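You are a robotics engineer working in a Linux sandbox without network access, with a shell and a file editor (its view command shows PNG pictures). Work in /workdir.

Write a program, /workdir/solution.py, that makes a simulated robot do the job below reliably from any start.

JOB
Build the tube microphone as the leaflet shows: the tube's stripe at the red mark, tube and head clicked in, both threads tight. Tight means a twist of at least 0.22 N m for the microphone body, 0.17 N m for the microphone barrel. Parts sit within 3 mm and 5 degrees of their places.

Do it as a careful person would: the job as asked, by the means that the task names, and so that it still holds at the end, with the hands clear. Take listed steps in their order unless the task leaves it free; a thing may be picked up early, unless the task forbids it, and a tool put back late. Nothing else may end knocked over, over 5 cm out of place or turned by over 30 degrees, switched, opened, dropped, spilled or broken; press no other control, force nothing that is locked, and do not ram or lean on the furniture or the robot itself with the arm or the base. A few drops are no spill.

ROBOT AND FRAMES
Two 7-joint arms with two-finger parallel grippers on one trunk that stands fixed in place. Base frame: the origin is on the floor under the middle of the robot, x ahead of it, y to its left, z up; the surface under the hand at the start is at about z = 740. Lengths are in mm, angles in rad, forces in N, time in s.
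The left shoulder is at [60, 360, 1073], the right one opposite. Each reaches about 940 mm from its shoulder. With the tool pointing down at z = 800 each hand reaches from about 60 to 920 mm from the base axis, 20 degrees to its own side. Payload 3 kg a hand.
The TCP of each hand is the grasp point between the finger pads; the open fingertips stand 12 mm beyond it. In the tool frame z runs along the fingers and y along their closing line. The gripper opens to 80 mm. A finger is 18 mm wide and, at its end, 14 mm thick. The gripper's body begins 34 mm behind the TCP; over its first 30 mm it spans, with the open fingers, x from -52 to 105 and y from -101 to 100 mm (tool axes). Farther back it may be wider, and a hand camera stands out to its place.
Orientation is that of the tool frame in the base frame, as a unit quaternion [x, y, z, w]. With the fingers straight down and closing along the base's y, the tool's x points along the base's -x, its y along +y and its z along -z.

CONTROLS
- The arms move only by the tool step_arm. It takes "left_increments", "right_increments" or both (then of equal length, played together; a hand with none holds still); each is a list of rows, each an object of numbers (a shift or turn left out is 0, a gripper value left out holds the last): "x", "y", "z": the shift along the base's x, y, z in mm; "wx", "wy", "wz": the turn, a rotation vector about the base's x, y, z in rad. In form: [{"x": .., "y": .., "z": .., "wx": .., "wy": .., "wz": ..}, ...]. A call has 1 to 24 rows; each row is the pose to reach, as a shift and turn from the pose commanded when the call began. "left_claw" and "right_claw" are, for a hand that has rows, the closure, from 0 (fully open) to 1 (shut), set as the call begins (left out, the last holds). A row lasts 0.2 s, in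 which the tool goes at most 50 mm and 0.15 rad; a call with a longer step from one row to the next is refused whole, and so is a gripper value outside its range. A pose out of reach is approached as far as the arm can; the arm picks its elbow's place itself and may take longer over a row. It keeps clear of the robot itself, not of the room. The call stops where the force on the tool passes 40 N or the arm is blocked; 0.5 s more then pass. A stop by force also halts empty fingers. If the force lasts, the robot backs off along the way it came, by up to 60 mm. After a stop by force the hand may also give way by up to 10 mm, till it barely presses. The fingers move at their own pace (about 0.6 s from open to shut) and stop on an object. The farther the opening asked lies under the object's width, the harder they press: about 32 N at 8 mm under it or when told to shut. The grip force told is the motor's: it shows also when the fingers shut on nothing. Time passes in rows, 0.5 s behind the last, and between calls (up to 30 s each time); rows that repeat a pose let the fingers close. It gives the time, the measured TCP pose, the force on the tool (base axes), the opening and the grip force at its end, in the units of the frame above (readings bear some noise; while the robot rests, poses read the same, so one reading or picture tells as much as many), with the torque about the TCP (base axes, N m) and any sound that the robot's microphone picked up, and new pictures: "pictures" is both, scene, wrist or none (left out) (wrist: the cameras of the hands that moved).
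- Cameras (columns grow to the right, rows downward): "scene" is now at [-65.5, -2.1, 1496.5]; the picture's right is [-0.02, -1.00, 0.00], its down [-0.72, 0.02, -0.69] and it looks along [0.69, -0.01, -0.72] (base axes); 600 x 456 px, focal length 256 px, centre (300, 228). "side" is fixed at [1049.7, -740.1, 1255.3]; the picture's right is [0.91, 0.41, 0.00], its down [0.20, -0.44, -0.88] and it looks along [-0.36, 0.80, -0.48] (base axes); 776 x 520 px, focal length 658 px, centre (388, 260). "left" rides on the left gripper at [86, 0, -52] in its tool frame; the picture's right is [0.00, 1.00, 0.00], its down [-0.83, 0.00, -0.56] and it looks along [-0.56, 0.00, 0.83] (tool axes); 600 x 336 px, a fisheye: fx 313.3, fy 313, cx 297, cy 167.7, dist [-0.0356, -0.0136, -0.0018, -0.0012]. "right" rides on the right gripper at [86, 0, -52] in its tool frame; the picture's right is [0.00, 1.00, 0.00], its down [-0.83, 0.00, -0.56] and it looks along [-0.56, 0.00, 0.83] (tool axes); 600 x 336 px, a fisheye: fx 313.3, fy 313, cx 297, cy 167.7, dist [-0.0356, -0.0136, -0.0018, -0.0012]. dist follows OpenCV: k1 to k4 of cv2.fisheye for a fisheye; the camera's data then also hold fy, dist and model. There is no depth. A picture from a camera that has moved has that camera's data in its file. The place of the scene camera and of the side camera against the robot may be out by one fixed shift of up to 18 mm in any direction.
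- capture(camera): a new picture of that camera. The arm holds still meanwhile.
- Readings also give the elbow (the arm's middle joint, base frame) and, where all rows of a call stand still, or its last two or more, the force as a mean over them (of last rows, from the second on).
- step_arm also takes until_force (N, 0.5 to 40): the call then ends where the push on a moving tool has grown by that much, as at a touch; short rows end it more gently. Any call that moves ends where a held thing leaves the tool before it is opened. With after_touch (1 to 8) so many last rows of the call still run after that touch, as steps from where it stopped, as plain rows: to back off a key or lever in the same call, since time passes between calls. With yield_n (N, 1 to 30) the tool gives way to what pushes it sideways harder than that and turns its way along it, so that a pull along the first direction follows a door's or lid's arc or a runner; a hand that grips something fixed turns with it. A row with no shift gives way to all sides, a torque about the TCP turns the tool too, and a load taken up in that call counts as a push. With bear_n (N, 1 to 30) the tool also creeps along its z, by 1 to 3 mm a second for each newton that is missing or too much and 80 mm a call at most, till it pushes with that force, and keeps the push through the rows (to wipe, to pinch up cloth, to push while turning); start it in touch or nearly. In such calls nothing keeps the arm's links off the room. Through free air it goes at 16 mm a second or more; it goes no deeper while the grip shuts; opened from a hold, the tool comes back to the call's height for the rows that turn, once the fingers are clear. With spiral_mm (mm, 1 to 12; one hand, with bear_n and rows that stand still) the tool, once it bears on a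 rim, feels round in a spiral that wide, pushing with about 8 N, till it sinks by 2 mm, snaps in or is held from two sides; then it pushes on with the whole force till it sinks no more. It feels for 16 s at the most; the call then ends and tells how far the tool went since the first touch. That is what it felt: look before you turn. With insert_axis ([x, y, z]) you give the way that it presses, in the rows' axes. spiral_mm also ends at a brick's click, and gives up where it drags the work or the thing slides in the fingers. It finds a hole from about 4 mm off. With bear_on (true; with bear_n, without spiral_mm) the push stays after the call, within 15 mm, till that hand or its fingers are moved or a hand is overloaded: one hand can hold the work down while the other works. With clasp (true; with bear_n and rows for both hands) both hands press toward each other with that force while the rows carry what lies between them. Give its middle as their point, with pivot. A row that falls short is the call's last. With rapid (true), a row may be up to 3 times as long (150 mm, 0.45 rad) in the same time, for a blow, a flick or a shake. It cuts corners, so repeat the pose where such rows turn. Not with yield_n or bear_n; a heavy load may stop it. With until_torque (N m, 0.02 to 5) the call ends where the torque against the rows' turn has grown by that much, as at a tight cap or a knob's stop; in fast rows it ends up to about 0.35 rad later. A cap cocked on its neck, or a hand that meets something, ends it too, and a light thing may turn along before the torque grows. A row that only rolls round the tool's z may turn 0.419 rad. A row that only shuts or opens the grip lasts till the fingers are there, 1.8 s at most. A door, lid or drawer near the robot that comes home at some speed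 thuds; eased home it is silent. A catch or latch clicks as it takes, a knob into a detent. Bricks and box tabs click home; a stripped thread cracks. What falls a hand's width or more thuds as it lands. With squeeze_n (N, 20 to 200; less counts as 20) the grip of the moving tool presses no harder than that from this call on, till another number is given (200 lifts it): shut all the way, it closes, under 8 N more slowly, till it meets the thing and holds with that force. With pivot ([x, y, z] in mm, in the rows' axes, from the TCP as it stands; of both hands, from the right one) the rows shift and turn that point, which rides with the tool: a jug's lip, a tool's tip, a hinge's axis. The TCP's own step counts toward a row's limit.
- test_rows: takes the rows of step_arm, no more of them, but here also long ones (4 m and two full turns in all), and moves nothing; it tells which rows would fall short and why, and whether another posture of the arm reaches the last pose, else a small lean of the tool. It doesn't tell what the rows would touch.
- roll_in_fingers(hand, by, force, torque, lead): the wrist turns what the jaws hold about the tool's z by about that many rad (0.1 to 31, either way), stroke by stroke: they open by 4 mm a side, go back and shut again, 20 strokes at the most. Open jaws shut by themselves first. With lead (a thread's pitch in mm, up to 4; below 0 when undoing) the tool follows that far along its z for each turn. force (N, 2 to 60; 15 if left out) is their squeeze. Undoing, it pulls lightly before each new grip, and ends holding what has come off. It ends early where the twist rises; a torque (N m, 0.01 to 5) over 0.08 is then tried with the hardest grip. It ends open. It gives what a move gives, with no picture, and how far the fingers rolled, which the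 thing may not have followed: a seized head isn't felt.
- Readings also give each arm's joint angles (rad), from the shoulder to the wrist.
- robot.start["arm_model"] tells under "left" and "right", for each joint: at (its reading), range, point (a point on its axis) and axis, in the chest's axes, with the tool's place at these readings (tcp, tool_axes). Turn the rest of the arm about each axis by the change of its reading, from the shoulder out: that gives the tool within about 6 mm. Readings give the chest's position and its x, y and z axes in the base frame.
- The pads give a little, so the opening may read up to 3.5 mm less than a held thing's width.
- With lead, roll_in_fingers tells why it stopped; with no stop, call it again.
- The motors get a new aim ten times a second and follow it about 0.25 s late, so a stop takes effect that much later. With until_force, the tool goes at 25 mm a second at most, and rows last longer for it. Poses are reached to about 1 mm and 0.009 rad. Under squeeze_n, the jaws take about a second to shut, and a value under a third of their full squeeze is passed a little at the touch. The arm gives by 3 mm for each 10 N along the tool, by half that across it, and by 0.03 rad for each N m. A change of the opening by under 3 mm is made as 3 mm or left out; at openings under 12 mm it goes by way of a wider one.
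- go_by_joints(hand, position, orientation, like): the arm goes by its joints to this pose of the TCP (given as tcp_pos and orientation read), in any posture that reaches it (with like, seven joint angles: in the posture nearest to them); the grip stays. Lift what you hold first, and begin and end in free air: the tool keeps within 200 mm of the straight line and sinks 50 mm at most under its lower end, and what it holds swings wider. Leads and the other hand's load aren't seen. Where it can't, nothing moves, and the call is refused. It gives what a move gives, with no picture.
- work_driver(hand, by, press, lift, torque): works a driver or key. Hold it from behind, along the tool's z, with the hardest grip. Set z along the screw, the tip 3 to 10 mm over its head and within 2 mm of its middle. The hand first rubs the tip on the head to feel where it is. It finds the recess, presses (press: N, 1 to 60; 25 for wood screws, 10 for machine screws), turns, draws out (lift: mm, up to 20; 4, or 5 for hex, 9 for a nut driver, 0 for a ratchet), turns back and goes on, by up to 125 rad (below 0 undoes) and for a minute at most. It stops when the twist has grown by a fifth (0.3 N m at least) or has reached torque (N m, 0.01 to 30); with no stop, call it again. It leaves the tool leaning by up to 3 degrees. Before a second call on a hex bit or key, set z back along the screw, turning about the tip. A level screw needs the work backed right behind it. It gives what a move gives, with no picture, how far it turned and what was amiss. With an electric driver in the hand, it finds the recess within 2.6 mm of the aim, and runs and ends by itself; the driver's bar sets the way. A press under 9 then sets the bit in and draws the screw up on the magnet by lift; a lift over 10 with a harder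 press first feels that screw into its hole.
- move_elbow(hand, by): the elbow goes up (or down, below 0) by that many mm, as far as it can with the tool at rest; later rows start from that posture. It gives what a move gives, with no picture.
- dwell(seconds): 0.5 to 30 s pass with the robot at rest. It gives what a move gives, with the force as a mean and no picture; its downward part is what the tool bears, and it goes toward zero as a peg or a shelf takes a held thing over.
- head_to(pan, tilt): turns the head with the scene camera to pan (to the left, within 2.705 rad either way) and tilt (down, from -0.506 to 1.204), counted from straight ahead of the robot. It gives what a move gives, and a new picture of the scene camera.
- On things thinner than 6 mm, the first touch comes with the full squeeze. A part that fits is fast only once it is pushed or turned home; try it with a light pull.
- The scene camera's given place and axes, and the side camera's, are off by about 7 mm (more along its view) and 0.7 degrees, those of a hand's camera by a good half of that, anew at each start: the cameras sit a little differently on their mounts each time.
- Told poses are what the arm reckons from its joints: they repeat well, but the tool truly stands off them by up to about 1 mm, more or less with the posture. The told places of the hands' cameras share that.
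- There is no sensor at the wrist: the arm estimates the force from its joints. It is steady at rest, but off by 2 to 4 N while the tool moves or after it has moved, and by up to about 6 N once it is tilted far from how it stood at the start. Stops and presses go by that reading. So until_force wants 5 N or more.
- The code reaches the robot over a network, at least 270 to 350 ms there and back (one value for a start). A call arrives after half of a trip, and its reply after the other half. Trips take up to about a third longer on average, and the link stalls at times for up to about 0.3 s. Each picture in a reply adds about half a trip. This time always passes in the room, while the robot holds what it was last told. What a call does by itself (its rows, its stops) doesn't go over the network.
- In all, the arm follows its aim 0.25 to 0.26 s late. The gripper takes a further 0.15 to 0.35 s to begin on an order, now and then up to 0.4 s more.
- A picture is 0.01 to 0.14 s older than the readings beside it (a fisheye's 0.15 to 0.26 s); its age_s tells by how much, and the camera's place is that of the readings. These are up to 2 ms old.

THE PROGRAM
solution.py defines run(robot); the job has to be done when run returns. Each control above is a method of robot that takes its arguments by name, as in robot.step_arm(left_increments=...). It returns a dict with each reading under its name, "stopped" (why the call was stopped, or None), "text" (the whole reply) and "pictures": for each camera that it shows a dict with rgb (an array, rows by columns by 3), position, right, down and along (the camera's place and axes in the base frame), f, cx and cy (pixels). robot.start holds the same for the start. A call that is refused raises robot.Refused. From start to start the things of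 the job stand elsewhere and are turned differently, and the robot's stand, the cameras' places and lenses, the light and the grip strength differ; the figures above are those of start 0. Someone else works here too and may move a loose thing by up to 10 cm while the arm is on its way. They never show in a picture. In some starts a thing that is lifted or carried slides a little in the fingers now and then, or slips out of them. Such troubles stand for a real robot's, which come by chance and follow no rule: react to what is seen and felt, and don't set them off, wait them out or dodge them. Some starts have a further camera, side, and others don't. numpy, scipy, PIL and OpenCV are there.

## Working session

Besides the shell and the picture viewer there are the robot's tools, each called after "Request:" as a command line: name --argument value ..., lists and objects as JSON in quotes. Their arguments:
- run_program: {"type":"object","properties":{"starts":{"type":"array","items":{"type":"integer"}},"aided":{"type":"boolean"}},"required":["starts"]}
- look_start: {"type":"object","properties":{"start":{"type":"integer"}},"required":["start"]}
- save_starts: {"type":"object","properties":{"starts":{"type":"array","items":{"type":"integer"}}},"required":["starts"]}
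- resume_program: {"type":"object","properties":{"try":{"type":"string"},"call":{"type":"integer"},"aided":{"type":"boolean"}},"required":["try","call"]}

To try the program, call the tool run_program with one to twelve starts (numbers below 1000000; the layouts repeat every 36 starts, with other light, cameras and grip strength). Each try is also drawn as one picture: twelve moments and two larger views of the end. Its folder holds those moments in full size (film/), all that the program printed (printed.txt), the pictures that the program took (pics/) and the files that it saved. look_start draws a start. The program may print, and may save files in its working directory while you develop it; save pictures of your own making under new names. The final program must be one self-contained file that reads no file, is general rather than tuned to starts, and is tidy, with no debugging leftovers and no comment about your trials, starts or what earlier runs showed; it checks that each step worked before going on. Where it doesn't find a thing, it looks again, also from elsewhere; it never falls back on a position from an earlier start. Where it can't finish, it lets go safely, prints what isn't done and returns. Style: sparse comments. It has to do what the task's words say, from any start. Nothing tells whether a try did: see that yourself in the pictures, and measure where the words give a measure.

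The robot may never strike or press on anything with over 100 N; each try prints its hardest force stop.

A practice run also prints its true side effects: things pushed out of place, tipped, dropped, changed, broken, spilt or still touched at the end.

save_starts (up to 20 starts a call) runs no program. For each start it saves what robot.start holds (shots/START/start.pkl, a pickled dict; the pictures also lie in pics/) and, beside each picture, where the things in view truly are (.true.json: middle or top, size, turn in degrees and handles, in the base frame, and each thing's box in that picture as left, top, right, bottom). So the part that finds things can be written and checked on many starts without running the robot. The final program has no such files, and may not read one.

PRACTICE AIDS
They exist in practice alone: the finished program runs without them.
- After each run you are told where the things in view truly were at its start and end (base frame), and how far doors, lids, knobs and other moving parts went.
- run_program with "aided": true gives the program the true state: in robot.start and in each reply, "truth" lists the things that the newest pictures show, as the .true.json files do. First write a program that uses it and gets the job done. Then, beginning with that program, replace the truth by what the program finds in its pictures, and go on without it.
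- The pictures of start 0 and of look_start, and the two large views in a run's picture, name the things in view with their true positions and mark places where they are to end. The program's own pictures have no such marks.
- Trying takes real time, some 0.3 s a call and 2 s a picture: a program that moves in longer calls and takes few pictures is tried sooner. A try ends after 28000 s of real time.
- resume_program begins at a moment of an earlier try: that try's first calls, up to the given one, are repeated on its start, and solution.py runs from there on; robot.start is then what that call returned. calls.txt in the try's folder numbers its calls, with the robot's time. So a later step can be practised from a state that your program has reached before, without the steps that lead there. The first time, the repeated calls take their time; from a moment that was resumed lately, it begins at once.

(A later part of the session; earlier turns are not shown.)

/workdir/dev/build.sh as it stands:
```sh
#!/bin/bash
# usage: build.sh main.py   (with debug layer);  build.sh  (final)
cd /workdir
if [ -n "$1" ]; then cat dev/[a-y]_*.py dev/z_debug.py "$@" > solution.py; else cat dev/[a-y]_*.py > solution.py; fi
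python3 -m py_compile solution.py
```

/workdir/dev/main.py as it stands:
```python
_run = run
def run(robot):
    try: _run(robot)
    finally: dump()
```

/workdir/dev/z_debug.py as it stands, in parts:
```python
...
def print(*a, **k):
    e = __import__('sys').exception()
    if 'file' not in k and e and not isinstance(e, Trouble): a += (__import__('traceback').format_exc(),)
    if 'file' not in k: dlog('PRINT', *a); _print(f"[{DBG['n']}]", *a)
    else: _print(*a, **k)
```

```bash
cd /workdir/dev; cat e_find.py h_scout.py
```

```text
# ---------------------------------------------------------------- finding things by their colours

# Middle and spread of brightness, redness and blueness, as logarithms against the lit mat.
COLOURS = {
    "mat": ((-0.2, 0.0, 0.02), (0.6, 0.07, 0.08)),
    "black": ((-0.7, 0.22, 0.06), (0.45, 0.08, 0.09)),
    "steel": ((-0.1, 0.2, 0.14), (0.75, 0.11, 0.12)),
    "white": ((0.35, 0.24, 0.2), (0.45, 0.09, 0.13)),
    "brass": ((-0.2, 0.33, -0.25), (0.6, 0.14, 0.2)),
    "brown": ((-0.5, 0.47, -0.02), (0.5, 0.15, 0.1)),
    "red": ((-0.4, 1.0, -0.02), (0.7, 0.33, 0.2)),
    "wood": ((0.1, 0.38, -0.07), (0.45, 0.09, 0.09)),
}
TONES = np.array([[1 / 3, 1, 0.073], [1 / 3, -1, -0.927], [1 / 3, 0, 1.073]], np.float32)
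CELL = 4.0


def mat_colour(views):
    logs = np.concatenate([view.logs.reshape(-1, 3) for view in views])
    green = logs @ (-1, 2, -1)
    return np.median(logs[green > np.percentile(green, 70)], axis=0)


def likeness(view, colour):
    middle, spread = np.array(COLOURS[colour], np.float32)
    misfit = ((((view.logs - view.cast) @ TONES - middle) / spread) ** 2).sum(-1)
    return 1 / (1 + (misfit / 2.2) ** 2)


def light_at(view, place):
    """The mat's colour in the light around this place."""
    tones = (sample(view.logs, view.project(circle(45, TABLE, 2)[0] + (*place[:2], 0))) - view.cast) @ TONES
    green = np.linalg.norm(tones[:, 1:], axis=1) < 0.12
    return view.cast + (min(np.median(tones[green, 0]) + 0.2, 0) if green.sum() > 10 else 0)


def uncovered(view, things):
    """A picture that is 1 where neither the things nor the hand are seen."""
    mask = view.within(np.indices(view.size).T).astype(np.float32).copy()
    for T, shape in [*things, *view.blockers]:
        for solid in shape.solids:
            points = put(inv(view.T) @ T, solid.outline(put(inv(T), view.eye), 6)[0])
            points = points[points[:, 2] > 5]
            if len(points) > 2:
                cv2.fillConvexPoly(mask, cv2.convexHull(view.pixels(points).round().astype(np.int32)), 0)
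    return mask


def stencil(name, rest):
    """Points by colour on the top of a resting thing, and on the mat around it."""
    step = EXTENT[name] / 22
    span = np.arange(-26, 27) * step
    ys = span[span < -20] if name == "leaflet" else span  # the leaflet hides what is behind it
    grid = np.stack(np.meshgrid(span, ys, np.arange(rest[2, 3] + EXTENT[name], 0, -step / 2), indexing="ij"), -1)
    distances = np.array([solid.distance(put(inv(rest), grid)) for solid in SHAPES[name].solids])
    inside = distances.min(0) < step / 4
    covered = inside.any(2).astype(np.uint8)
    i, j = np.nonzero(covered)
    k = inside.argmax(2)[i, j]
    colours = np.array([getattr(solid, "colour", "") for solid in SHAPES[name].solids])[distances[:, i, j, k].argmin(0)]
    marks = {colour: grid[i, j, k][colours == colour] for colour in sorted(set(colours) - {""})}
    away = cv2.distanceTransform(1 - covered, cv2.DIST_L2, 5) * step
    marks["mat"] = grid[:, :, -1][abs(away - 6 - step) <= step / 2]
    random = np.random.default_rng(0)
    return {colour: random.permutation(points)[:40] for colour, points in marks.items()}


class Search:
    """Looks for one thing in some views, leaving out what the others cover."""

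    def __init__(self, name, views, others):
        self.name, self.views, self.others = name, views, others
        self.masks, self.pictures = [uncovered(view, others) for view in views], {}

    def presence(self, colour, points):
        if colour not in self.pictures:
            self.pictures[colour] = [np.dstack([likeness(view, colour) * mask, mask])
                                     for view, mask in zip(self.views, self.masks)]
        total = sum(sample(picture, view.project(points)) for view, picture in zip(self.views, self.pictures[colour]))
        return (total[..., 0] + (0.12 if colour == "mat" else 0.01)) / (total[..., 1] + 0.2)

    def match(self, T):
        """How well the colours agree with the thing resting at this pose."""
        base = shift(*T[:2, 3], TABLE)
        marks = {colour: put(base, points) for colour, points in stencil(self.name, inv(base) @ T).items()}
        if len(self.views) == 1:
            marks = {colour: points[seen(points + 2 * Z, self.views[0].eye, [(T, SHAPES[self.name])])]
                     for colour, points in marks.items()}
        shares = [self.presence(colour, points).mean() for colour, points in marks.items() if len(points)]
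        return np.prod(shares) ** (1 / len(shares))

    def guesses(self, rest, low, high):
        margin = int(1.25 * EXTENT[self.name] / CELL) + 1
        xs, ys = (np.arange(a - margin * CELL, b + margin * CELL, CELL) for a, b in zip(low, high))
        ground = np.stack(np.meshgrid(xs, ys, [TABLE], indexing="ij"), -1)[:, :, 0]
        nx, ny, storey = len(xs) - 2 * margin, len(ys) - 2 * margin, max(6, EXTENT[self.name] / 14)
        headings = np.linspace(0, 2 * np.pi, 1 if self.name in ROUND and abs(rest[2, 2]) > 0.99 else 48, endpoint=False)
        marks, scores = stencil(self.name, rest), np.ones((len(headings), nx, ny), np.float32)
        for colour, points in marks.items():
            levels = np.round(points[:, 2] / storey)
            layers = {level: self.presence(colour, ground + level * storey * Z) for level in set(levels)}
            for score, heading in zip(scores, headings):
                cells = np.round(put(spin(Z, heading), points)[:, :2] / CELL).astype(int).clip(-margin, margin) + margin
                score *= sum(layers[level][i:i + nx, j:j + ny] for (i, j), level in zip(cells, levels)) / len(points)
        for _ in range(4):
            k, i, j = np.unravel_index(scores.argmax(), scores.shape)
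            place = shift(xs[i + margin], ys[j + margin], TABLE)
            yield scores[k, i, j] ** (1 / len(marks)), place @ spin(Z, headings[k]) @ rest
            scores[abs(wrap(headings - headings[k])) < 0.7, max(i - 7, 0):i + 8, max(j - 7, 0):j + 8] = 0

    def pivot(self, T):
        return pose(put(T, MIDDLE.get(self.name, 0) * Z), turn(Z * bearing(T[:, 2])))

    def swung(self, T, count):
        swings = np.linspace(0, 2 * np.pi, count if abs(T[2, 2]) < 0.99 else 1, endpoint=False)
        return [self.pivot(T) @ spin(Z, swing) @ inv(self.pivot(T)) @ T for swing in swings]

    def settle(self, T):
        """The pose near T that fits the edges, and its quality."""
        freedom = (0.01, 1e-4, 1e-4) if abs(T[2, 2]) > 0.99 else WOBBLE.get(self.name, (0.7, 1e-4, 0.01))
        T, share = fit(SHAPES[self.name], T, self.views, (4, 4, *freedom, 0.15), self.pivot(T), self.others)
        match = self.match(T) * (self.name != "head" or T[2, 2] < 0.5)  # else its stem would be in the table
        return T, np.sqrt(match * share * (share if len(self.views) == 1 else match))  # close up, edges tell more

    def best(self, low=(280, -680), high=(1020, 680)):
        guesses = sorted((guess for rest in RESTS[self.name] for guess in self.guesses(rest, low, high)),
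                         key=lambda guess: -guess[0])
        results = [self.settle(T) for score, T in guesses[:6] if score > 0.75 * guesses[0][0]]
        for count in (12, 2):
            results += [self.settle(T) for T in self.swung(max(results, key=second)[0], count)]
        T, quality = max(results, key=second)
        if self.name == "foot":  # only the edges of its small fittings tell one end from the other
            T = max(T @ ENDS, key=lambda T: fit(FITTINGS, T, self.views, (1, 1, 0.01, 1e-4, 1e-4, 0.01), others=self.others)[1])
        if self.name == "shield":  # the hoop tells nothing of which way the stem lies
            stems = [fit(STEM, T, self.views, (3, 3, 3, 1e-4, 0.07, 0.12), self.pivot(T), self.others) for T in self.swung(T, 24)]
            return self.settle(max(stems, key=second)[0])
        return T, quality


# ---------------------------------------------------------------- the cameras' mounts

def pads(opening):
    corners = np.array([(9, 2, 9), (9, 9.4, 9.1), (9, 9.5, -5.2), (-9, 8.9, -5.7), (-9, 0.5, -5.7), (-9, 0.5, 0.8)])
    corners[:, 1] += opening / 2
    return Group(Drawing([corners, corners * (1, -1, 1)]))


def rough_mount(views):
    """The shift of a hand's camera that lays the outline of the dark finger pads on the pictures."""
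    points, tangents = pads(views[0].opening).outline(None, 1.5)
    shifts = np.stack(np.meshgrid(*[np.arange(-15, 15.1, 0.75)] * 3), -1).reshape(-1, 1, 3)
    ahead, along = (views[0].pixels(put(inv(CAMERA), p)) for p in (points, points + 0.1 * tangents))
    inward = unit(along - ahead) @ [[0, 1], [-1, 0]] * np.sign(points[:, 1:2])
    uv = views[0].pixels(put(inv(CAMERA), points) - shifts)
    grey = np.mean([view.logs.mean(-1) for view in views], axis=0)
    steps = sample(grey, uv - 2 * inward) - sample(grey, uv + 2 * inward)
    return pose(shifts[np.clip(steps, -0.3, 0.6).mean(1).argmax(), 0])


def find_mount(views, things=()):
    """Sets the mount of a hand's camera from its open pads, and from upright things given as (pose, shape)."""
    bare = [View(view.picture, rough_mount(views) if not things else view.mount) for view in views[:2]]
    sightings = [[pads(view.opening), view.tool, [0.01] * 3 + [1e-4] * 3, [same]] for view, same in zip(views, bare)]
    sightings += [[shape, T, (5, 5, 0.01, 1e-4, 1e-4, 0.1), views] for T, shape in things]
    mount = calibrate(sightings, (5, 4, 3, 2, 2))
    for view in views:
        view.mount = mount
    return mount


# ---------------------------------------------------------------- keeping track of the things

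STATIONS = (((430, 340), (430, 40), (730, 40), (730, 340)), ((580, 480), (380, 190), (590, 190), (800, 190)))
YAWS = np.linspace(0, 2 * np.pi, 24, endpoint=False)
LOOSE = ("ring", "barrel", "body", "tube", "head", "washer")
RACKED = shift(-62, 0, 2)
STANDING = (4, 4, 0.1, 0.003, 0.003, 0.02)


def grasp(height, yaw=0.0, lean=0.0):
    """A tool pose in a part's frame. It leans about the closing line; -pi/2 puts the camera by the lower end."""
    return spin(Z, yaw) @ shift(z=height) @ DOWN @ spin(Y, lean)


def backed(T, *distances):
    return [T @ shift(z=-distance) for distance in distances]


def aim(eye, target, right):
    """The tool pose that puts the hand's camera at the eye, looking at the target."""
    z = unit(np.subtract(target, eye))
    x = unit(right - z * (right @ z))
    return pose(eye, np.c_[x, np.cross(z, x), z]) @ inv(CAMERA)


def level(T):
    """The pose set flat on the table."""
    return shift(*T[:2, 3], TABLE) @ spin(Z, bearing(T[:, 0]))


def rolled_like(T, model):
    """The pose turned about its own z to lie nearest to the model."""
    twist = T[:3, :3].T @ model[:3, :3]
    return T @ spin(Z, np.arctan2(twist[1, 0] - twist[0, 1], twist[0, 0] + twist[1, 1]))


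class Scout(Rig):
    def known(self, *but):
        return [(T, SHAPES[name]) for name, T in self.things.items() if name not in but]

    def room(self, points, *but):
        """Distance of the points from the nearest thing."""
        return np.min([shape.distance(put(inv(T), points)) for T, shape in self.known(*but)], axis=0)

    def note(self, name, T, quality, doubt):
        if quality > doubt:
            self.things[name] = T
        return quality > doubt

    def empty_hands(self):
        return [hand for hand in HANDS if hand not in self.held]

    def overview(self, stations):
        """Pictures of the whole table from both hands, taken high above it."""
        views = []
        for hand in self.empty_hands():
            self.park(OTHER[hand])
            for x, y in stations:
                eye = np.array([x, y * self.arms[hand].side, 1160.0])
                near = x < 600
                self.go(hand, [[aim(eye, (x + 90 if near else x - 10, 0.94 * eye[1], TABLE), Y if near else -Y)]])
                views.append(self.look(hand))
            if self.casts[hand] is None:
                own = views[-len(stations):]
                self.casts[hand], self.mounts[hand] = mat_colour(own), find_mount(own)
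                for view in own:
                    view.cast = self.casts[hand]
        return views

    def find(self, names):
        """Finds these things anew, from more places if need be. Gives the pictures."""
        views, last = [], {name: self.things[name] for name in names if name in self.things and name != "shield"}
        for stations, doubt in zip(STATIONS, (0.3, 0.2)):
            views += self.overview(stations)
            self.things = {name: T for name, T in self.things.items() if name not in names}
            for name in last:
                self.note(name, *Search(name, views, self.known()).settle(last[name]), 0.4)
            for name in names:
                if name == "shield" and "rack" in self.things:
                    racked = [fit(SHAPES[name], T, views, STANDING) for T in self.things["rack"] @ ENDS @ RACKED]
                    self.note(name, *max(racked, key=second), doubt + 0.05)
                if name not in self.things:
                    self.note(name, *Search(name, views, self.known()).best(), doubt + 0.1 * (name == "shield"))
            if all(name in self.things for name in names):
                break
        return views

    def study_tube(self):
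        """From afar its glass hardly shows, nor so which way it lies."""
        if "tube" in self.things:
            self.spot("tube", self.peer(put(self.things["tube"], 15 * Z), distance=110))

    def survey(self):
        for hand in HANDS:
            self.jaws(hand, 80)
            self.glide(hand, moved(self.at[hand], max(1110 - self.at[hand][2, 3], 0) * Z))
        views = self.find(("leaflet", "rack", "shield", "foot", *LOOSE))
        for name in ("leaflet", "rack", "foot"):
            if name not in self.things:
                raise Trouble(f"the {name} isn't to be seen")
        upright = [(T, SHAPES[name]) for name, T in self.things.items()
                   if name in ("foot", "rack", "ring", "body", "washer") and T[2, 2] > 0.99]
        for hand in HANDS:
            self.mounts[hand] = find_mount([view for view in views if view.hand == hand], upright)
        self.fence_off(Search("foot", views, self.known()))
        self.study_tube()

    def fence_off(self, search):
        """Keeps the arms out of what lies beyond the sides of the mat."""
        for side in (-1, 1):
            ys = side * np.arange(380, 800, 10)
            ground = np.stack(np.meshgrid(np.arange(450, 900, 15), ys, [TABLE], indexing="ij"), -1)[:, :, 0]
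            beyond = ys[np.median(search.presence("mat", ground), axis=0) < 0.2]
            if len(beyond):
                self.fences.append(Box((200, 1300), sorted((beyond[0] + 10 * side, 1500 * side)), (0, 1010)))

    def peer(self, point, distance=90):
        """A close picture of a point, from the hand that gets there best."""
        slants = [(yaw, lean) for yaw in YAWS[::2] for lean in (0, -0.3, 0.3, -0.6)]
        paths = [backed(shift(*point) @ grasp(0, *slant), distance) for slant in slants]
        costs = np.abs(slants)[:, 1]
        hand = max(self.empty_hands(), key=lambda hand: (self.plan(hand, paths, 80, skip=(OTHER[hand],))[0] - costs).max())
        self.park(OTHER[hand])
        self.go(hand, paths, costs)
        return self.look(hand)

    def sight_work(self, view, others=(), pivot=STUD, doubt=0.35):
        """Moves the foot, and what is built on it, to where the picture shows them."""
        foot, others = self.things["foot"], [*others, *self.known(*self.built)]
        work = Group(*[Placed(inv(foot) @ self.things[name], solid) for name in self.built for solid in SHAPES[name].solids])
        frame = level(foot) @ pivot
        settle = lambda yaw, *freedom: fit(work, frame @ spin(Z, yaw) @ inv(pivot), [view], freedom, frame, others)
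        T, share = settle(0, 3, 3, 0.3, 1e-4, 1e-4, 0.02)
        if share < 0.55:
            other = max((settle(yaw, 5, 5, 0.3, 1e-4, 1e-4, 0.12) for yaw in np.arange(-2, 3) / 4), key=second)
            T, share = other if other[1] > max(share + 0.1, 0.55) else (T, share)
        if share < doubt:
            raise FootMoved("the foot isn't where it was")
        for name in self.built:
            self.things[name] = T @ inv(foot) @ self.things[name]

    def spot(self, name, view):
        """Looks for a part on the table near its last place. Tells whether it is there."""
        last = self.things[name]
        view.cast = light_at(view, last[:3, 3])
        search = Search(name, [view], self.known(name))
        T, quality = search.settle(last)
        for radius, doubt in ((40, 0.45), (130, 0.3)):
            if quality < doubt:
                other = search.best(last[:2, 3] - radius, last[:2, 3] + radius)
                T, quality = other if other[1] > quality + 0.1 else (T, quality)
        if name == "barrel":  # its two ends look much alike
            other = search.settle(search.swung(T, 2)[-1])
            T, quality = other if other[1] > quality + 0.08 else (T, quality)
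        return self.note(name, T, quality, 0.25)
```

```bash
cd /workdir; for f in runs/0{20_start112,38_start192,40_start225,40_start246,43_start285,46_start291,46_start293,55_start313,57_start303,57_start327,57_start329,57_start5,59_start351,43_start284,38_start206,46_start294}; do echo "== $f"; grep -n "has slipped" $f/log.txt | head -2 | while IFS=: read ln rest; do awk -v L=$ln 'NR>=L-12 && NR<=L' $f/log.txt | grep -E "step_arm|go_by|slipped" | tail -5 | sed -E 's/ M \[[^]]*\]//; s/ F \[[^]]*\]//; s/ +/ /g' | cut -c1-200; done; done
```

```text
== runs/020_start112
[220] t505 step_arm right [0. 0. 0. 0. 0. 0.] {'right_claw': 0.5} -> [ 782.6 -121.7 759.9] w 51.8 31.5 
[221] t507 step_arm right [ 0. 0. 25. 0. 0. 0.] {} -> [ 781.6 -122. 784.2] w 51.8 31.0 
[222] t509 go_by_joints right {} -> [ 780.8 -121.2 835.2] w 39.9 0.0 stopped (right hand): the held thing left the tool; 
[223] t513 go_by_joints right {} -> [707.5 -25.8 834.5] w 39.9 0.1 
[223] PRINT Trouble with the body: the body has slipped out of the fingers.
== runs/038_start192
[61] t134 step_arm right [ 0. -0. -15. 0. 0. 0.] {} -> [357.8 128. 784. ] w 68.0 0.0 
[62] t136 step_arm right [ 0. -0. -25. 0. 0. 0.] {'until_force': 12} -> [357.6 128.2 759.3] w 68.0 0.1 
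[63] t138 step_arm right [0. 0. 0. 0. 0. 0.] {'right_claw': 0.5} -> [357.6 128.2 759.4] w 51.7 27.9 
[64] t139 step_arm right [ 0. 0. 25. 0. 0. 0.] {} -> [357.8 127.8 784.2] w 40.1 0.0 stopped in row 3 (right hand): the held thing left the tool; 
[64] PRINT Trouble with the body: the body has slipped out of the fingers.
[336] t835 step_arm right [ 12.29 0.51 -21.77 0. 0. 0. ] {'until_force': 12} -> [ 606. -268.3 765.7] w 65.7 0.1 
[337] t837 step_arm right [0. 0. 0. 0. 0. 0.] {'right_claw': 0.53} -> [ 605.9 -268.6 765.8] w 44.6 28.0 
[338] t839 step_arm right [ 0. 0. 25. 0. 0. 0.] {} -> [ 606.1 -268.2 790.6] w 44.6 27.3 
[340] t843 go_by_joints right {} -> [ 588.2 -268.3 833.8] w 37.6 0.1 stopped (right hand): the held thing left the tool; 
[340] PRINT Trouble with the head: the head has slipped out of the fingers.
== runs/040_start225
[112] t237 step_arm right [ -0. -0. -25. 0. 0. 0.] {'until_force': 12} -> [543.2 -40.9 760.1] w 67.8 0.1 
[113] t238 step_arm right [0. 0. 0. 0. 0. 0.] {'right_claw': 0.5} -> [543.2 -40.8 760.2] w 51.7 41.3 
[114] t240 step_arm right [ 0. 0. 25. 0. 0. 0.] {} -> [542.4 -41.1 785.1] w 51.7 41.1 
[115] t242 go_by_joints right {} -> [543.2 -41.4 833.4] w 39.8 0.1 stopped (right hand): the held thing left the tool; 
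[115] PRINT Trouble with the body: the body has slipped out of the fingers.
== runs/040_start246
[173] t389 step_arm left [ -0. 0. -15. 0. 0. 0.] {} -> [533. 93.3 785.5] w 68.0 0.0 
[174] t391 step_arm left [ -0. 0. -25. 0. 0. 0.] {'until_force': 12} -> [533.5 93.9 760.2] w 68.0 0.1 
[175] t392 step_arm left [0. 0. 0. 0. 0. 0.] {'left_claw': 0.5} -> [533.3 93.7 760.3] w 51.7 38.2 
[176] t394 step_arm left [ 0. 0. 25. 0. 0. 0.] {} -> [533.4 93.6 785.1] w 40.0 0.1 stopped in row 3 (left hand): the held thing left the tool; 
[176] PRINT Trouble with the body: the body has slipped out of the fingers.
== runs/043_start285
[66] t142 step_arm left [ -0. 0. -25. 0. 0. 0.] {'until_force': 12} -> [805.4 122.8 759.2] w 68.4 0.0 
[67] t144 step_arm left [0. 0. 0. 0. 0. 0.] {'left_claw': 0.5} -> [805.2 122.6 760. ] w 51.6 38.6 
[68] t145 step_arm left [ 0. 0. 25. 0. 0. 0.] {} -> [805.5 122.8 784.5] w 51.6 37.8 
[69] t147 go_by_joints left {} -> [805.9 124.5 837.5] w 40.2 0.1 stopped (left hand): the held thing left the tool; 
[69] PRINT Trouble with the body: the body has slipped out of the fingers.
== runs/046_start291
[114] t230 step_arm right [0. 0. 0. 0. 0. 0.] {'right_claw': 0.5} -> [650.4 -13.6 760. ] w 51.7 36.8 
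[115] t232 step_arm right [ 0. 0. 25. 0. 0. 0.] {} -> [650.9 -14. 785.2] w 51.7 36.6 
[116] t233 go_by_joints right {} -> [651.5 -15.2 834.9] w 51.7 37.1 
[117] t235 go_by_joints right {} -> [ 625.5 -128. 835. ] w 40.6 0.0 stopped (right hand): the held thing left the tool; 
[117] PRINT Trouble with the body: the body has slipped out of the fingers.
[480] t1144 step_arm left [0. 0. 0. 0. 0. 0.] {'left_claw': 0.58} -> [752.1 221.4 753.3] w 34.3 2.7 
[481] t1146 step_arm left [ 0. 0. 25. 0. 0. 0.] {} -> [751.4 221.6 777.5] w 34.3 3.2 
[482] t1147 go_by_joints left {} -> [751.7 221.8 828.2] w 34.3 2.6 
[483] t1149 go_by_joints left {} -> [681.1 -34.8 888.5] w 33.5 0.1 heard: thud stopped (left hand): the held thing left the tool; 
[483] PRINT Trouble with the ring: the ring has slipped out of the fingers.
== runs/046_start293
[202] t469 step_arm right [ 0.02 -0.11 -25. 0. 0. 0. ] {'until_force': 12} -> [659.1 69.3 766. ] w 68.2 0.2 
[203] t470 step_arm right [0. 0. 0. 0. 0. 0.] {'right_claw': 0.5} -> [659.2 69.2 766.3] w 50.8 33.8 
[204] t472 step_arm right [ 0. 0. 25. 0. 0. 0.] {} -> [658.7 69.4 790.9] w 50.8 34.3 
[205] t475 go_by_joints right {} -> [658. 69.6 841.3] w 40.2 0.1 stopped (right hand): the held thing left the tool; 
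[205] PRINT Trouble with the barrel: the barrel has slipped out of the fingers.
== runs/055_start313
[64] t136 step_arm left [ 0. 0. -15. 0. 0. 0.] {} -> [650.7 113.1 785.1] w 68.4 0.0 
[65] t138 step_arm left [ 0. 0. -25. 0. 0. 0.] {'until_force': 12} -> [650.5 112.9 760.5] w 68.4 0.0 
[66] t140 step_arm left [0. 0. 0. 0. 0. 0.] {'left_claw': 0.5} -> [650.4 112.9 760.4] w 51.9 35.2 
[67] t142 step_arm left [ 0. 0. 25. 0. 0. 0.] {} -> [650.6 112.8 785.9] w 40.5 0.1 stopped in row 3 (left hand): the held thing left the tool; 
[67] PRINT Trouble with the body: the body has slipped out of the fingers.
== runs/057_start303
[114] t252 step_arm right [ 0. -0. -15. 0. 0. 0.] {} -> [ 664.2 -224. 809.9] w 56.4 0.1 
[115] t254 step_arm right [ 0. -0. -25. 0. 0. 0.] {'until_force': 12} -> [ 664.5 -223.4 785.3] w 56.4 0.1 
[116] t256 step_arm right [0. 0. 0. 0. 0. 0.] {'right_claw': 0.65} -> [ 664.5 -223.5 785.4] w 38.1 34.1 
[117] t257 step_arm right [ 0. 0. 25. 0. 0. 0.] {} -> [ 664.7 -223.8 810.8] w 29.4 0.0 
[117] PRINT Trouble with the body: the body has slipped out of the fingers.
== runs/057_start327
[163] t331 step_arm right [ -0. 0. -25. 0. 0. 0.] {'until_force': 12} -> [649.5 -12.2 760.4] w 67.9 0.0 
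[164] t333 step_arm right [0. 0. 0. 0. 0. 0.] {'right_claw': 0.5} -> [649.3 -12.3 760.2] w 51.8 35.1 
[165] t334 step_arm right [ 0. 0. 25. 0. 0. 0.] {} -> [649.7 -12.7 785.8] w 51.8 34.7 
[166] t336 go_by_joints right {} -> [650.4 -13.9 836.9] w 40.0 0.0 stopped (right hand): the held thing left the tool; 
[166] PRINT Trouble with the body: the body has slipped out of the fingers.
== runs/057_start329
[106] t304 step_arm right [ -0.72 -2.48 -24.87 0. 0. 0. ] {'until_force': 12} -> [ 549.2 -299.1 756.4] w 49.4 0.1 
[107] t306 step_arm right [0. 0. 0. 0. 0. 0.] {'right_claw': 0.74} -> [ 549.1 -298.9 756.6] w 31.5 40.5 
[108] t307 step_arm right [ 0. 0. 25. 0. 0. 0.] {} -> [ 549.6 -299.3 782. ] w 31.5 41.5 
[109] t310 go_by_joints right {} -> [ 553.4 -299. 904. ] w 21.3 0.2 stopped (right hand): the held thing left the tool; 
[109] PRINT Trouble with the tube: the tube has slipped out of the fingers.
[260] t574 step_arm right [ 0. 0. 25. 0. 0. 0.] {} -> [659.9 70. 791.4] w 50.7 40.9 
[261] t578 go_by_joints right {} -> [660. 69.4 841.2] w 50.7 41.2 
[262] t579 go_by_joints right {} -> [629.7 71.7 821.5] w 50.7 40.7 
[263] t581 go_by_joints right {} -> [639.2 71.9 887.3] w 39.8 0.0 stopped (right hand): the held thing left the tool; 
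[263] PRINT Trouble with the barrel: the barrel has slipped out of the fingers.
== runs/057_start5
[207] t466 step_arm right [ 0.01 -0.03 -25. 0. 0. 0. ] {'until_force': 12} -> [659.2 68.8 765.6] w 68.5 0.0 
[208] t468 step_arm right [0. 0. 0. 0. 0. 0.] {'right_claw': 0.5} -> [659.3 68.8 765.9] w 50.8 28.0 
[209] t469 step_arm right [ 0. 0. 25. 0. 0. 0.] {} -> [659. 68.6 790.7] w 50.8 28.1 
[210] t472 go_by_joints right {} -> [659.1 68.1 840.7] w 51.5 0.0 
[210] PRINT Trouble with the barrel: the barrel has slipped out of the fingers.
== runs/059_start351
[90] t219 step_arm right [ -0. -0. -25. 0. 0. 0.] {'until_force': 12} -> [443.2 295.5 759.3] w 67.9 0.1 
[91] t221 step_arm right [0. 0. 0. 0. 0. 0.] {'right_claw': 0.5} -> [443.3 295.5 759.5] w 51.9 33.2 
[92] t222 step_arm right [ 0. 0. 25. 0. 0. 0.] {} -> [443.7 295.3 784.6] w 51.9 33.4 
[93] t224 go_by_joints right {} -> [443.4 296. 837.2] w 40.0 0.1 stopped (right hand): the held thing left the tool; 
[93] PRINT Trouble with the body: the body has slipped out of the fingers.
== runs/043_start284
[189] t463 step_arm right [ -0.82 -1.42 -14.91 0. 0. 0. ] {} -> [ 655.5 -138.6 780.8] w 48.7 0.2 
[190] t464 step_arm right [ -1.36 -2.36 -24.85 0. 0. 0. ] {'until_force': 12} -> [ 654.6 -140.7 755.7] w 48.7 0.1 
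[191] t466 step_arm right [0. 0. 0. 0. 0. 0.] {'right_claw': 0.74} -> [ 654.5 -140.6 755.7] w 31.9 36.0 
[192] t468 step_arm right [ 0. 0. 25. 0. 0. 0.] {} -> [ 654.4 -141.2 781.7] w 20.8 0.2 stopped in row 3 (right hand): the held thing left the tool; 
[192] PRINT Trouble with the tube: the tube has slipped out of the fingers.
== runs/038_start206
[361] t847 step_arm right [ 0. -0.02 -15. 0. 0. 0. ] {} -> [ 609.1 -121.3 789.7] w 39.6 0.1 
[362] t849 step_arm right [ 0. -0.04 -25. 0. 0. 0. ] {'until_force': 12} -> [ 608.7 -121.5 764.5] w 39.6 0.0 
[363] t851 step_arm right [0. 0. 0. 0. 0. 0.] {'right_claw': 0.86} -> [ 608.6 -121.5 764.7] w 21.8 30.8 
[364] t852 step_arm right [ 0. 0. 25. 0. 0. 0.] {} -> [ 608.9 -121.1 789.2] w 10.4 0.1 stopped in row 3 (right hand): the held thing left the tool; 
[364] PRINT Trouble with the head: the head has slipped out of the fingers.
== runs/046_start294
[305] t748 step_arm right [0. 0. 0. 0. 0. 0.] {'right_claw': 0.86} -> [ 486.7 -154. 764.7] w 21.9 40.3 
[306] t749 step_arm right [ 0. 0. 25. 0. 0. 0.] {} -> [ 486.2 -153.9 789.1] w 21.9 39.8 
[307] t752 go_by_joints right {} -> [ 486.8 -154.6 889.1] w 21.9 39.7 
[308] t754 go_by_joints right {} -> [ 450.4 -155.3 814.1] w 10.8 0.0 stopped (right hand): the held thing left the tool; 
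[308] PRINT Trouble with the head: the head has slipped out of the fingers.
[416] t945 step_arm right [-0.17 0.33 -6.97 -0. -0.01 -0. ] {} -> [ 643.5 151.9 1004.6] w 8.9 40.3 
[417] t946 step_arm right [-0.47 -0.67 -7.07 -0. 0.01 0.01] {} -> [ 643.7 151.4 1004.5] w 8.9 39.5 
[418] t949 go_by_joints right {} -> [ 643.7 152. 1054.9] w 8.9 40.1 
[419] t951 go_by_joints right {} -> [ 603.2 152.6 1145.6] w 0.0 29.1 heard: thud stopped (right hand): the held thing left the tool; 
[419] PRINT Trouble with the shield: the shield has slipped out of the fingers.
```

```bash
cd /workdir; ls runs/060_start364/pics | grep -v json | tr '\n' ' '; echo; cat dev/Tpics.py; awk '$4=="capture"{printf "%s:%s ", $1,$2}' runs/060_start364/calls.txt; cat dev/main_r.py dev/resume.sh
```

```text
000_left.png 000_right.png 000_scene.png 000_side.png 006_left.png 010_left.png 014_left.png 016_left.png 021_right.png 024_right.png 028_right.png 030_right.png 037_left.png 041_left.png 045_left.png 058_left.png 062_left.png 066_left.png 086_left.png 094_right.png 097_right.png 110_right.png 114_right.png 117_right.png 129_right.png 137_left.png 140_left.png 150_left.png 153_left.png 155_left.png 163_left.png 169_right.png 173_right.png 188_left.png 191_left.png 193_left.png 197_left.png 199_left.png 209_right.png 213_right.png 217_right.png 220_right.png 228_left.png 232_left.png 235_left.png 238_left.png 244_right.png 247_right.png 249_right.png 253_right.png 258_left.png 266_right.png 274_left.png 278_left.png 281_left.png 284_left.png 288_right.png 292_right.png 296_right.png 299_right.png 305_left.png 307_left.png 309_left.png 312_left.png 317_right.png 319_right.png 323_right.png 326_right.png 331_left.png 338_right.png 345_left.png 347_left.png 351_left.png 354_left.png 367_right.png 372_right.png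 375_right.png 377_right.png 384_left.png 388_left.png 392_left.png 395_left.png 400_right.png 403_right.png 406_right.png 410_right.png 416_left.png 420_left.png 422_left.png 425_left.png 428_left.png 433_right.png 437_right.png 440_right.png 443_right.png 449_left.png 452_left.png 454_left.png 457_left.png 462_right.png 464_right.png 466_right.png 470_right.png 479_left.png 486_right.png 495_left.png 499_left.png 503_left.png 506_left.png 511_right.png 513_right.png 517_right.png 520_right.png 525_left.png 528_left.png 531_left.png 534_left.png 539_right.png 542_right.png 547_right.png 550_right.png 555_left.png 567_right.png 572_left.png 576_left.png 584_right.png 591_left.png 594_left.png 597_left.png 600_left.png 605_right.png 607_right.png 612_right.png 615_right.png 620_left.png 622_left.png 624_left.png 627_left.png 632_right.png 640_right.png 644_right.png 648_right.png 652_left.png 654_left.png 657_left.png 660_left.png 663_left.png 666_left.png 669_left.png 674_right.png 678_right.png 681_right.png 684_right.png 689_left.png 692_left.png 
import sys,glob,os
from PIL import Image, ImageDraw
def pics(run):
    d=glob.glob(f'/workdir/runs/*{run}')[-1]
    caps=[int(l.split()[0]) for l in open(d+'/calls.txt') if l.strip().endswith('capture')]
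    fs=sorted(f for f in glob.glob(d+'/pics/*.png') if not os.path.basename(f).startswith('000'))
    assert len(caps)==len(fs),(len(caps),len(fs))
    return dict(zip(caps,fs))
if __name__=='__main__':
    m=pics(sys.argv[1]); ns=list(map(int,sys.argv[2:]))
    im=Image.new('RGB',(1200,336*((len(ns)+1)//2)))
    for k,n in enumerate(ns):
        p=Image.open(m[n]).convert('RGB'); ImageDraw.Draw(p).text((4,4),str(n),fill='yellow'); im.paste(p,(600*(k%2),336*(k//2)))
    im.save('/tmp/a.png')
5:7.1 8:11.3 11:18.4 13:21.8 17:29.7 19:32.8 22:40.8 24:43.6 29:83.5 32:96.9 35:100.5 46:117.0 49:123.5 52:126.8 69:152.1 75:195.4 78:198.7 90:216.1 93:222.2 96:226.7 107:242.7 113:266.4 116:270.4 125:283.9 127:286.4 129:288.5 136:301.8 142:314.8 145:318.0 159:343.1 162:348.7 164:352.0 167:359.3 169:362.9 178:383.9 182:391.2 185:397.7 188:402.9 195:422.7 199:430.6 202:435.7 205:441.8 210:453.9 213:459.3 215:462.4 218:469.2 223:489.1 230:505.3 238:522.4 241:527.4 244:534.5 247:539.2 251:548.3 254:553.7 258:562.6 261:567.8 266:582.8 268:585.9 270:589.1 273:596.2 278:607.2 280:610.1 283:615.4 286:622.5 291:643.5 297:656.8 304:672.9 306:676.6 309:683.5 312:689.6 325:715.2 329:722.6 332:729.5 334:732.2 341:748.8 345:756.1 348:763.0 351:767.9 356:777.3 359:782.5 362:788.7 366:796.6 371:812.5 374:848.8 376:851.1 379:857.9 382:862.7 387:872.1 391:879.5 394:887.0 397:892.5 402:909.0 405:914.6 407:917.9 410:925.1 415:935.6 417:939.4 419:942.5 422:949.0 431:978.4 438:994.1 446:1015.2 450:1022.8 454:1031.5 457:1037.1 462:1045.7 464:1048.8 467:1055.8 470:1060.6 475:1076.5 478:1080.9 481:1085.6 484:1092.5 489:1102.8 492:1107.0 496:1114.9 499:1122.0 504:1155.4 515:1214.7 520:1233.2 524:1245.4 531:1263.5 538:1280.3 541:1284.8 544:1291.3 547:1296.5 552:1307.0 554:1310.2 558:1319.0 561:1323.7 566:1340.5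 568:1343.5 570:1346.7 573:1352.8 578:1363.1 586:1377.8 590:1385.0 593:1391.8 597:1411.8 599:1415.6 602:1426.5 605:1432.5 608:1438.8 611:1445.5 614:1450.6 619:1459.5 622:1465.3 625:1472.1 628:1477.3 633:1492.1 636:1499.1 def run(robot):
    job = restore(robot, Builder, BLOB); DBG['n'] = 249
    try:
        job.persist('barrel', lambda: job.add('barrel'), 4); job.withdraw()
    finally: dump()
#!/bin/bash
# usage: resume.sh main.py checkpoint.pkl
cd /workdir; dev/build.sh $1; echo "BLOB='$(base64 -w0 $2)'" >> solution.py
```

Request:
save_starts --starts '[364,360]'

```text
shots/364: start.pkl, pics/000_scene.true.json, pics/000_right.true.json, pics/000_left.true.json, pics/000_side.true.json
shots/360: start.pkl, pics/000_scene.true.json, pics/000_right.true.json, pics/000_left.true.json, pics/000_side.true.json
```

```bash
cd /workdir; python3 dev/Tpics.py 060_start364 142 145 159 167 223 230 291 297; sed -n 145,156p runs/060_start364/calls.txt | tr '\n' ';'
```

```text
145 318.0 s capture;146 319.6 s step_arm;147 320.7 s step_arm;148 321.8 s step_arm;149 323.7 s step_arm;150 325.6 s step_arm;151 327.1 s step_arm;152 328.6 s go_by_joints;153 330.7 s go_by_joints;154 332.2 s step_arm;155 335.5 s go_by_joints;156 338.0 s go_by_joints;
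```

View /tmp/a.png

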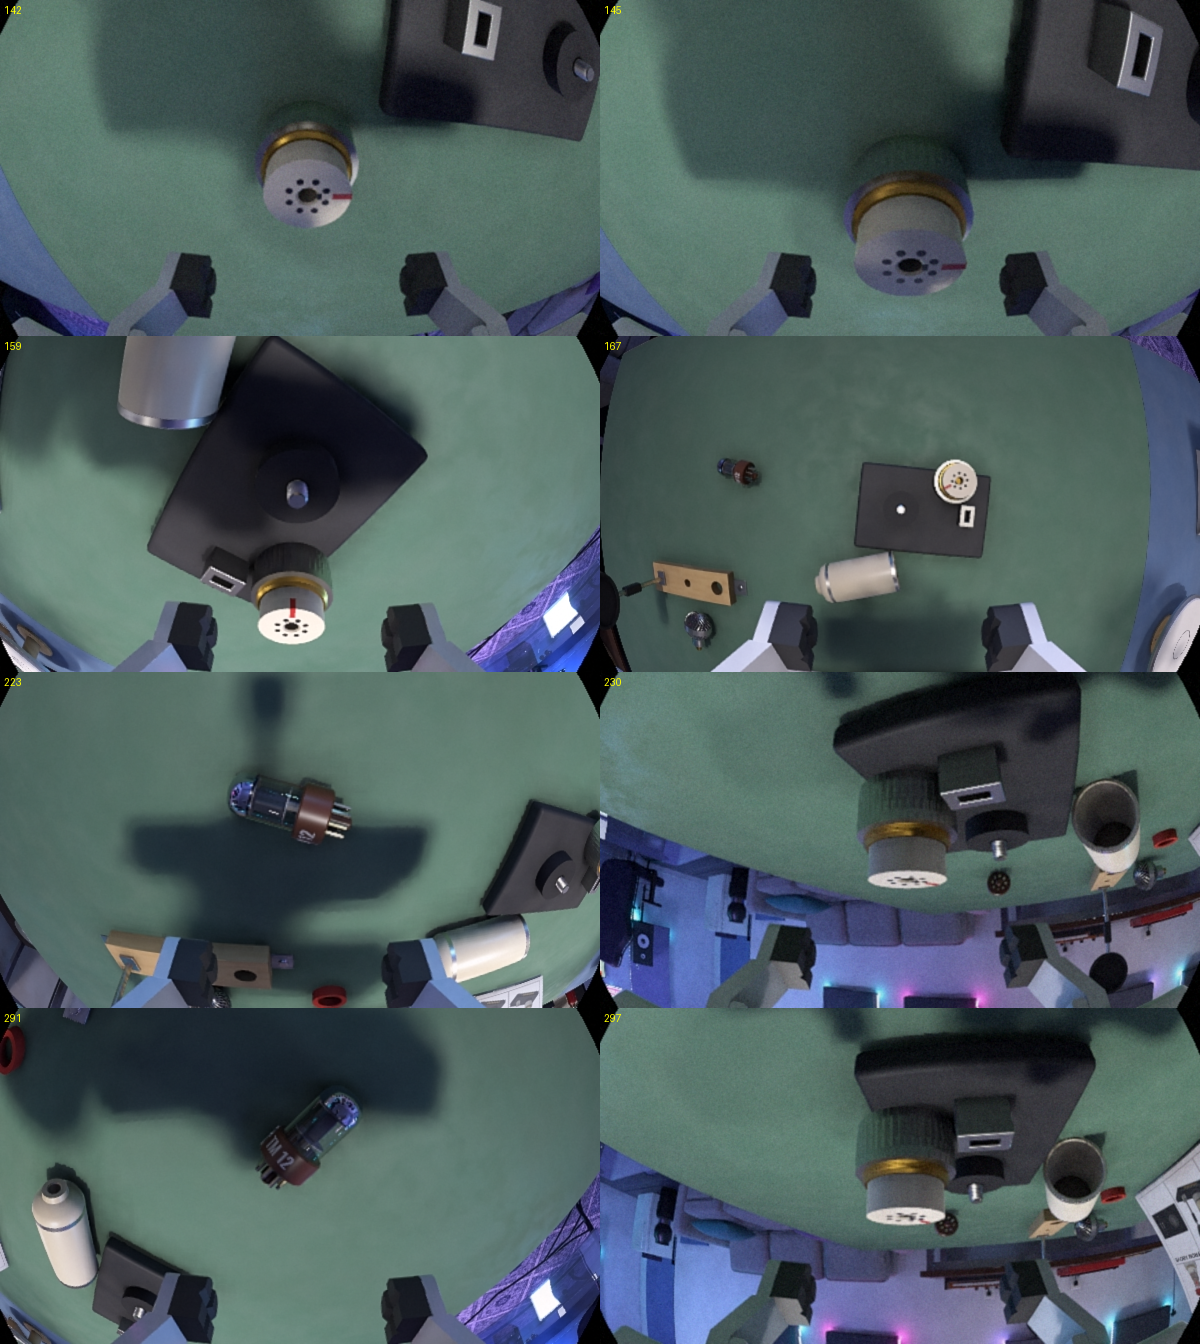

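```bash
cd /workdir/dev; mkdir -p old8; cp [a-z]_*.py old8/; cat j_site.py; grep -h " best " ../runs/05[7-9]_*/log.txt | awk '{print $3, $5}' | python3 -c "
import sys,collections,numpy as np
D=collections.defaultdict(list)
for l in sys.stdin:
    a,b=l.split(); D[a].append(float(b))
for k,v in D.items(): print(k,len(v),np.percentile(v,[2,10,25,50,90]).round(2))"
```

```text
# ---------------------------------------------------------------- choosing where to build

# What each part sits on, where, and how far above that it enters.
SEATS = {"washer": ("foot", STUD, 25), "body": ("foot", STUD @ shift(z=14), 11), "tube": ("body", shift(z=48), 14),
         "ring": ("tube", shift(z=16), 42), "barrel": ("body", shift(z=26), 80), "head": ("barrel", shift(z=140.4), 10),
         "shield": ("foot", SLOT @ shift(z=-18), 18)}
SOLE = lattice(np.linspace(-85, 85, 9), np.linspace(-55, 55, 6), (8,), 0)[:, :3]
MAT = Box((330, 900), (-380, 380), (0, 2 * TABLE))


def soles(poses):
    return SOLE @ poses[:, :3, :3].mT + poses[:, None, :3, 3]


def foot_grasps(handle, height, width, closing):
    return [Grasp(handle @ grasp(height + 5 * abs(lean), closing + flip, lean), width, 1.5 * abs(lean))
            for flip in (0, np.pi) for lean in (0, -0.25, 0.25, -0.5, 0.5)]


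def swivel(x, angle):
    return shift(x) @ spin(Z, angle) @ shift(-x)


# The heavy foot slips unless it is dragged along the fingers' closing line: lengthwise, or sideways, which swivels it.
Drag = namedtuple("Drag", "grasps stride cost")
DRAGS = [*(Drag(foot_grasps(SLOT, -4, 26, 0), swivel(-72, angle), 0.2) for angle in (-0.15, 0.15)),
         *(Drag(foot_grasps(SLOT, -4, 18, np.pi / 2), shift(length), 0.2) for length in (-18, 18)),
         *(Drag(foot_grasps(STUD, 14, 10, 0), swivel(122, angle), 0.35) for angle in (-0.12, 0.12)),
         Drag(foot_grasps(STUD, 14, 10, np.pi / 2), shift(-18), 0.3)]
Leg = namedtuple("Leg", "drag way")
LIFT = 3  # keeps the foot's edge from digging in


class Planner(Hands):
    def seat(self, name):
        base, offset, _ = SEATS[name]
        return self.things[base] @ offset

    def users(self, name, least=0.5, judge=np.min):
        """The hands that reach the seat of this part well enough, judged over all the ways they may be turned."""
        def rate(hand, base, yaws, heights):
            paths = [[self.things["foot"] @ base @ grasp(height, yaw) for height in heights] for yaw in yaws]
            return self.plan(hand, paths, 80, skip=(OTHER[hand], "foot", name, *LOOSE))[0]

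        if name == "shield":
            return [hand for hand in HANDS if rate(hand, SLOT, YAWS[6::12], (260, 195)).max() > least + 0.5]
        return [hand for hand in HANDS if judge(rate(hand, STUD, YAWS[::2], (245, 120, 15))) > least]

    def beyond(self, hand, points):
        return np.clip(np.hypot(*(points - self.arms[hand].shoulder).T[:2]) - 740, 0, 60)

    def detours(self, foot):
        """How many parts would have to be moved before they can be used, with the foot at this pose."""
        kept, self.things = self.things, {**self.things, "foot": foot}
        users = self.users("body", 1)
        setters = users and self.users("shield", 1)
        if setters:
            shield = self.best_grasp("shield", setters)
            count = int(shield.grasp.width == SIDE_GRIP["shield"][1]) if shield else 3
            for name in SEATS:
                if name in LOOSE and name in kept and not self.best_grasp(name, users):
                    count += 4 if gap(kept[name], foot) < 250 and not self.spare_grasp(name) else 1
                self.things[name] = self.seat(name)
        else:  # of no use, but nearer is a step on the way
            count = 20 + min(self.beyond(hand, (foot @ STUD)[:3, 3]) for hand in HANDS) / 20
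        self.things = kept
        return count

    def foot_way(self, start, drag, strides=12):
        """The poses that a drag takes the foot through, as far as it stays on the mat and clear of everything."""
        way = start @ np.array([np.linalg.matrix_power(drag.stride, k) for k in range(strides + 1)])
        points = soles(way)
        rooms = np.min([-MAT.distance(points), *(shape.distance(put(inv(T), points)) for T, shape in self.known("foot"))], axis=-1)
        clear = rooms > np.minimum(rooms[:, :1] - 1, 4 + 10 * self.caution)
        return way[np.logical_and.accumulate(clear.all(0))]

    def foot_legs(self, start):
        ways = [Leg(drag, self.foot_way(start, drag)) for drag in DRAGS]
        return [Leg(drag, way[:end + 1]) for drag, way in ways for end in range(1, len(way))]

    def foot_grasp(self, drag, way):
        options, opening = [], drag.grasps[0].width + PLAY
        paths = [[*backed(way[0] @ g.pose, 80, 0), *way[2::2] @ g.pose, *backed(way[-1] @ g.pose, 0, 60)] for g in drag.grasps]
        for hand in HANDS:
            scores, postures = self.plan(hand, paths, opening, skip=(OTHER[hand], "foot"))
            options += [(Choice(hand, g, opening, q), score - g.cost)
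                        for score, g, q in zip(scores, drag.grasps, postures) if score > -np.inf]
        return max(options, key=second)[0] if options else None

    def foot_courses(self):
        """Courses of one or two legs that end at different sites, the likeliest first, each with its cost."""
        firsts = [leg for leg in self.foot_legs(self.things["foot"]) if self.foot_grasp(*leg)]
        courses = [[leg] for leg in firsts] + [[leg, then] for leg in firsts for then in self.foot_legs(leg.way[-1])]
        if not courses:
            return
        costs = np.array([sum(drag.cost + 0.01 * len(way) for drag, way in course) for course in courses])
        sites = np.array([course[-1].way[-1] for course in courses])
        studs, slots = (sites @ STUD)[:, :3, 3], (sites @ SLOT)[:, :3, 3]
        merit = (np.minimum(self.room(soles(sites), "foot").min(1), 40) + 0.6 * np.minimum(self.room(studs, "foot"), 150)
                 - sum(self.beyond(hand, studs) for hand in HANDS)
                 - self.beyond("left" if self.things["rack"][1, 3] > 0 else "right", slots))
        for thrift in (20, 60, 150) * 12:
            k = np.argmax(merit - thrift * costs)
            apart = np.linalg.norm(sites[:, :3, 3] - sites[k, :3, 3], axis=1) + 40 * (1 - sites[:, :3, 0] @ sites[k, :3, 0])
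            if merit[k] > -np.inf and self.foot_grasp(*courses[k][-1]):
                merit[apart < 25] = -np.inf
                yield courses[k], costs[k]
            else:
                merit[apart < 10] = -np.inf

    def foot_course(self):
        """The legs that bring the foot to a better site, if there is one."""
        self.caution = 1.0
        needed = sum(name in self.things and not self.best_grasp(name, HANDS) for name in LOOSE)
        least, best = self.detours(self.things["foot"]), []
        for caution, enough in ((1.0, needed), (0.5, needed + 3)):
            self.caution = caution
            for course, cost in self.foot_courses() if least > enough else ():
                cost += self.detours(course[-1].way[-1]) if cost + needed < least else np.inf
                if cost < least:
                    least, best = cost, course
        return best

    def drag_foot(self, drag, strides):
        self.caution = 0.3  # less than the course was planned with
        choice = self.foot_grasp(drag, self.foot_way(self.things["foot"], drag, strides))
        if not choice or not self.pick("foot", choice):
            return False
        hand, G = choice.hand, choice.grasp.pose
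        self.things["foot"] = self.at[hand] @ inv(G)
        try:
            for T in self.foot_way(self.things["foot"], drag, strides):
                stopped = self.step(hand, moved(T @ G, LIFT * Z), 40)
                self.things["foot"] = level(self.at[hand] @ inv(G))
                if stopped:
                    raise Trouble(stopped)
        finally:
            self.held.pop(hand, None)
            self.jaws(hand, choice.opening)
            self.let_go(hand)
        self.sight_work(self.look(hand), pivot=shift(*G[:3, 3]), doubt=0.5)
        return True

    def place_foot(self):
        """Brings the foot to where the hands can build on it."""
        for _ in range(5):
            course = self.foot_course()
            if not course:
                return
            self.empty()
            all(self.drag_foot(drag, len(way) - 1) for drag, way in course)
leaflet 39 [0.28 0.31 0.33 0.37 0.41]
rack 39 [0.41 0.45 0.49 0.52 0.6 ]
foot 41 [0.51 0.54 0.56 0.58 0.62]
ring 69 [0.3  0.37 0.43 0.46 0.55]
barrel 55 [0.14 0.18 0.42 0.53 0.61]
body 63 [0.14 0.36 0.42 0.44 0.51]
tube 155 [0.26 0.31 0.37 0.41 0.46]
head 65 [0.11 0.21 0.36 0.45 0.53]
washer 73 [0.14 0.25 0.36 0.54 0.69]
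group 72 [0.   0.   0.   0.   0.27]
shield 3 [0.12 0.12 0.12 0.12 0.13]
```

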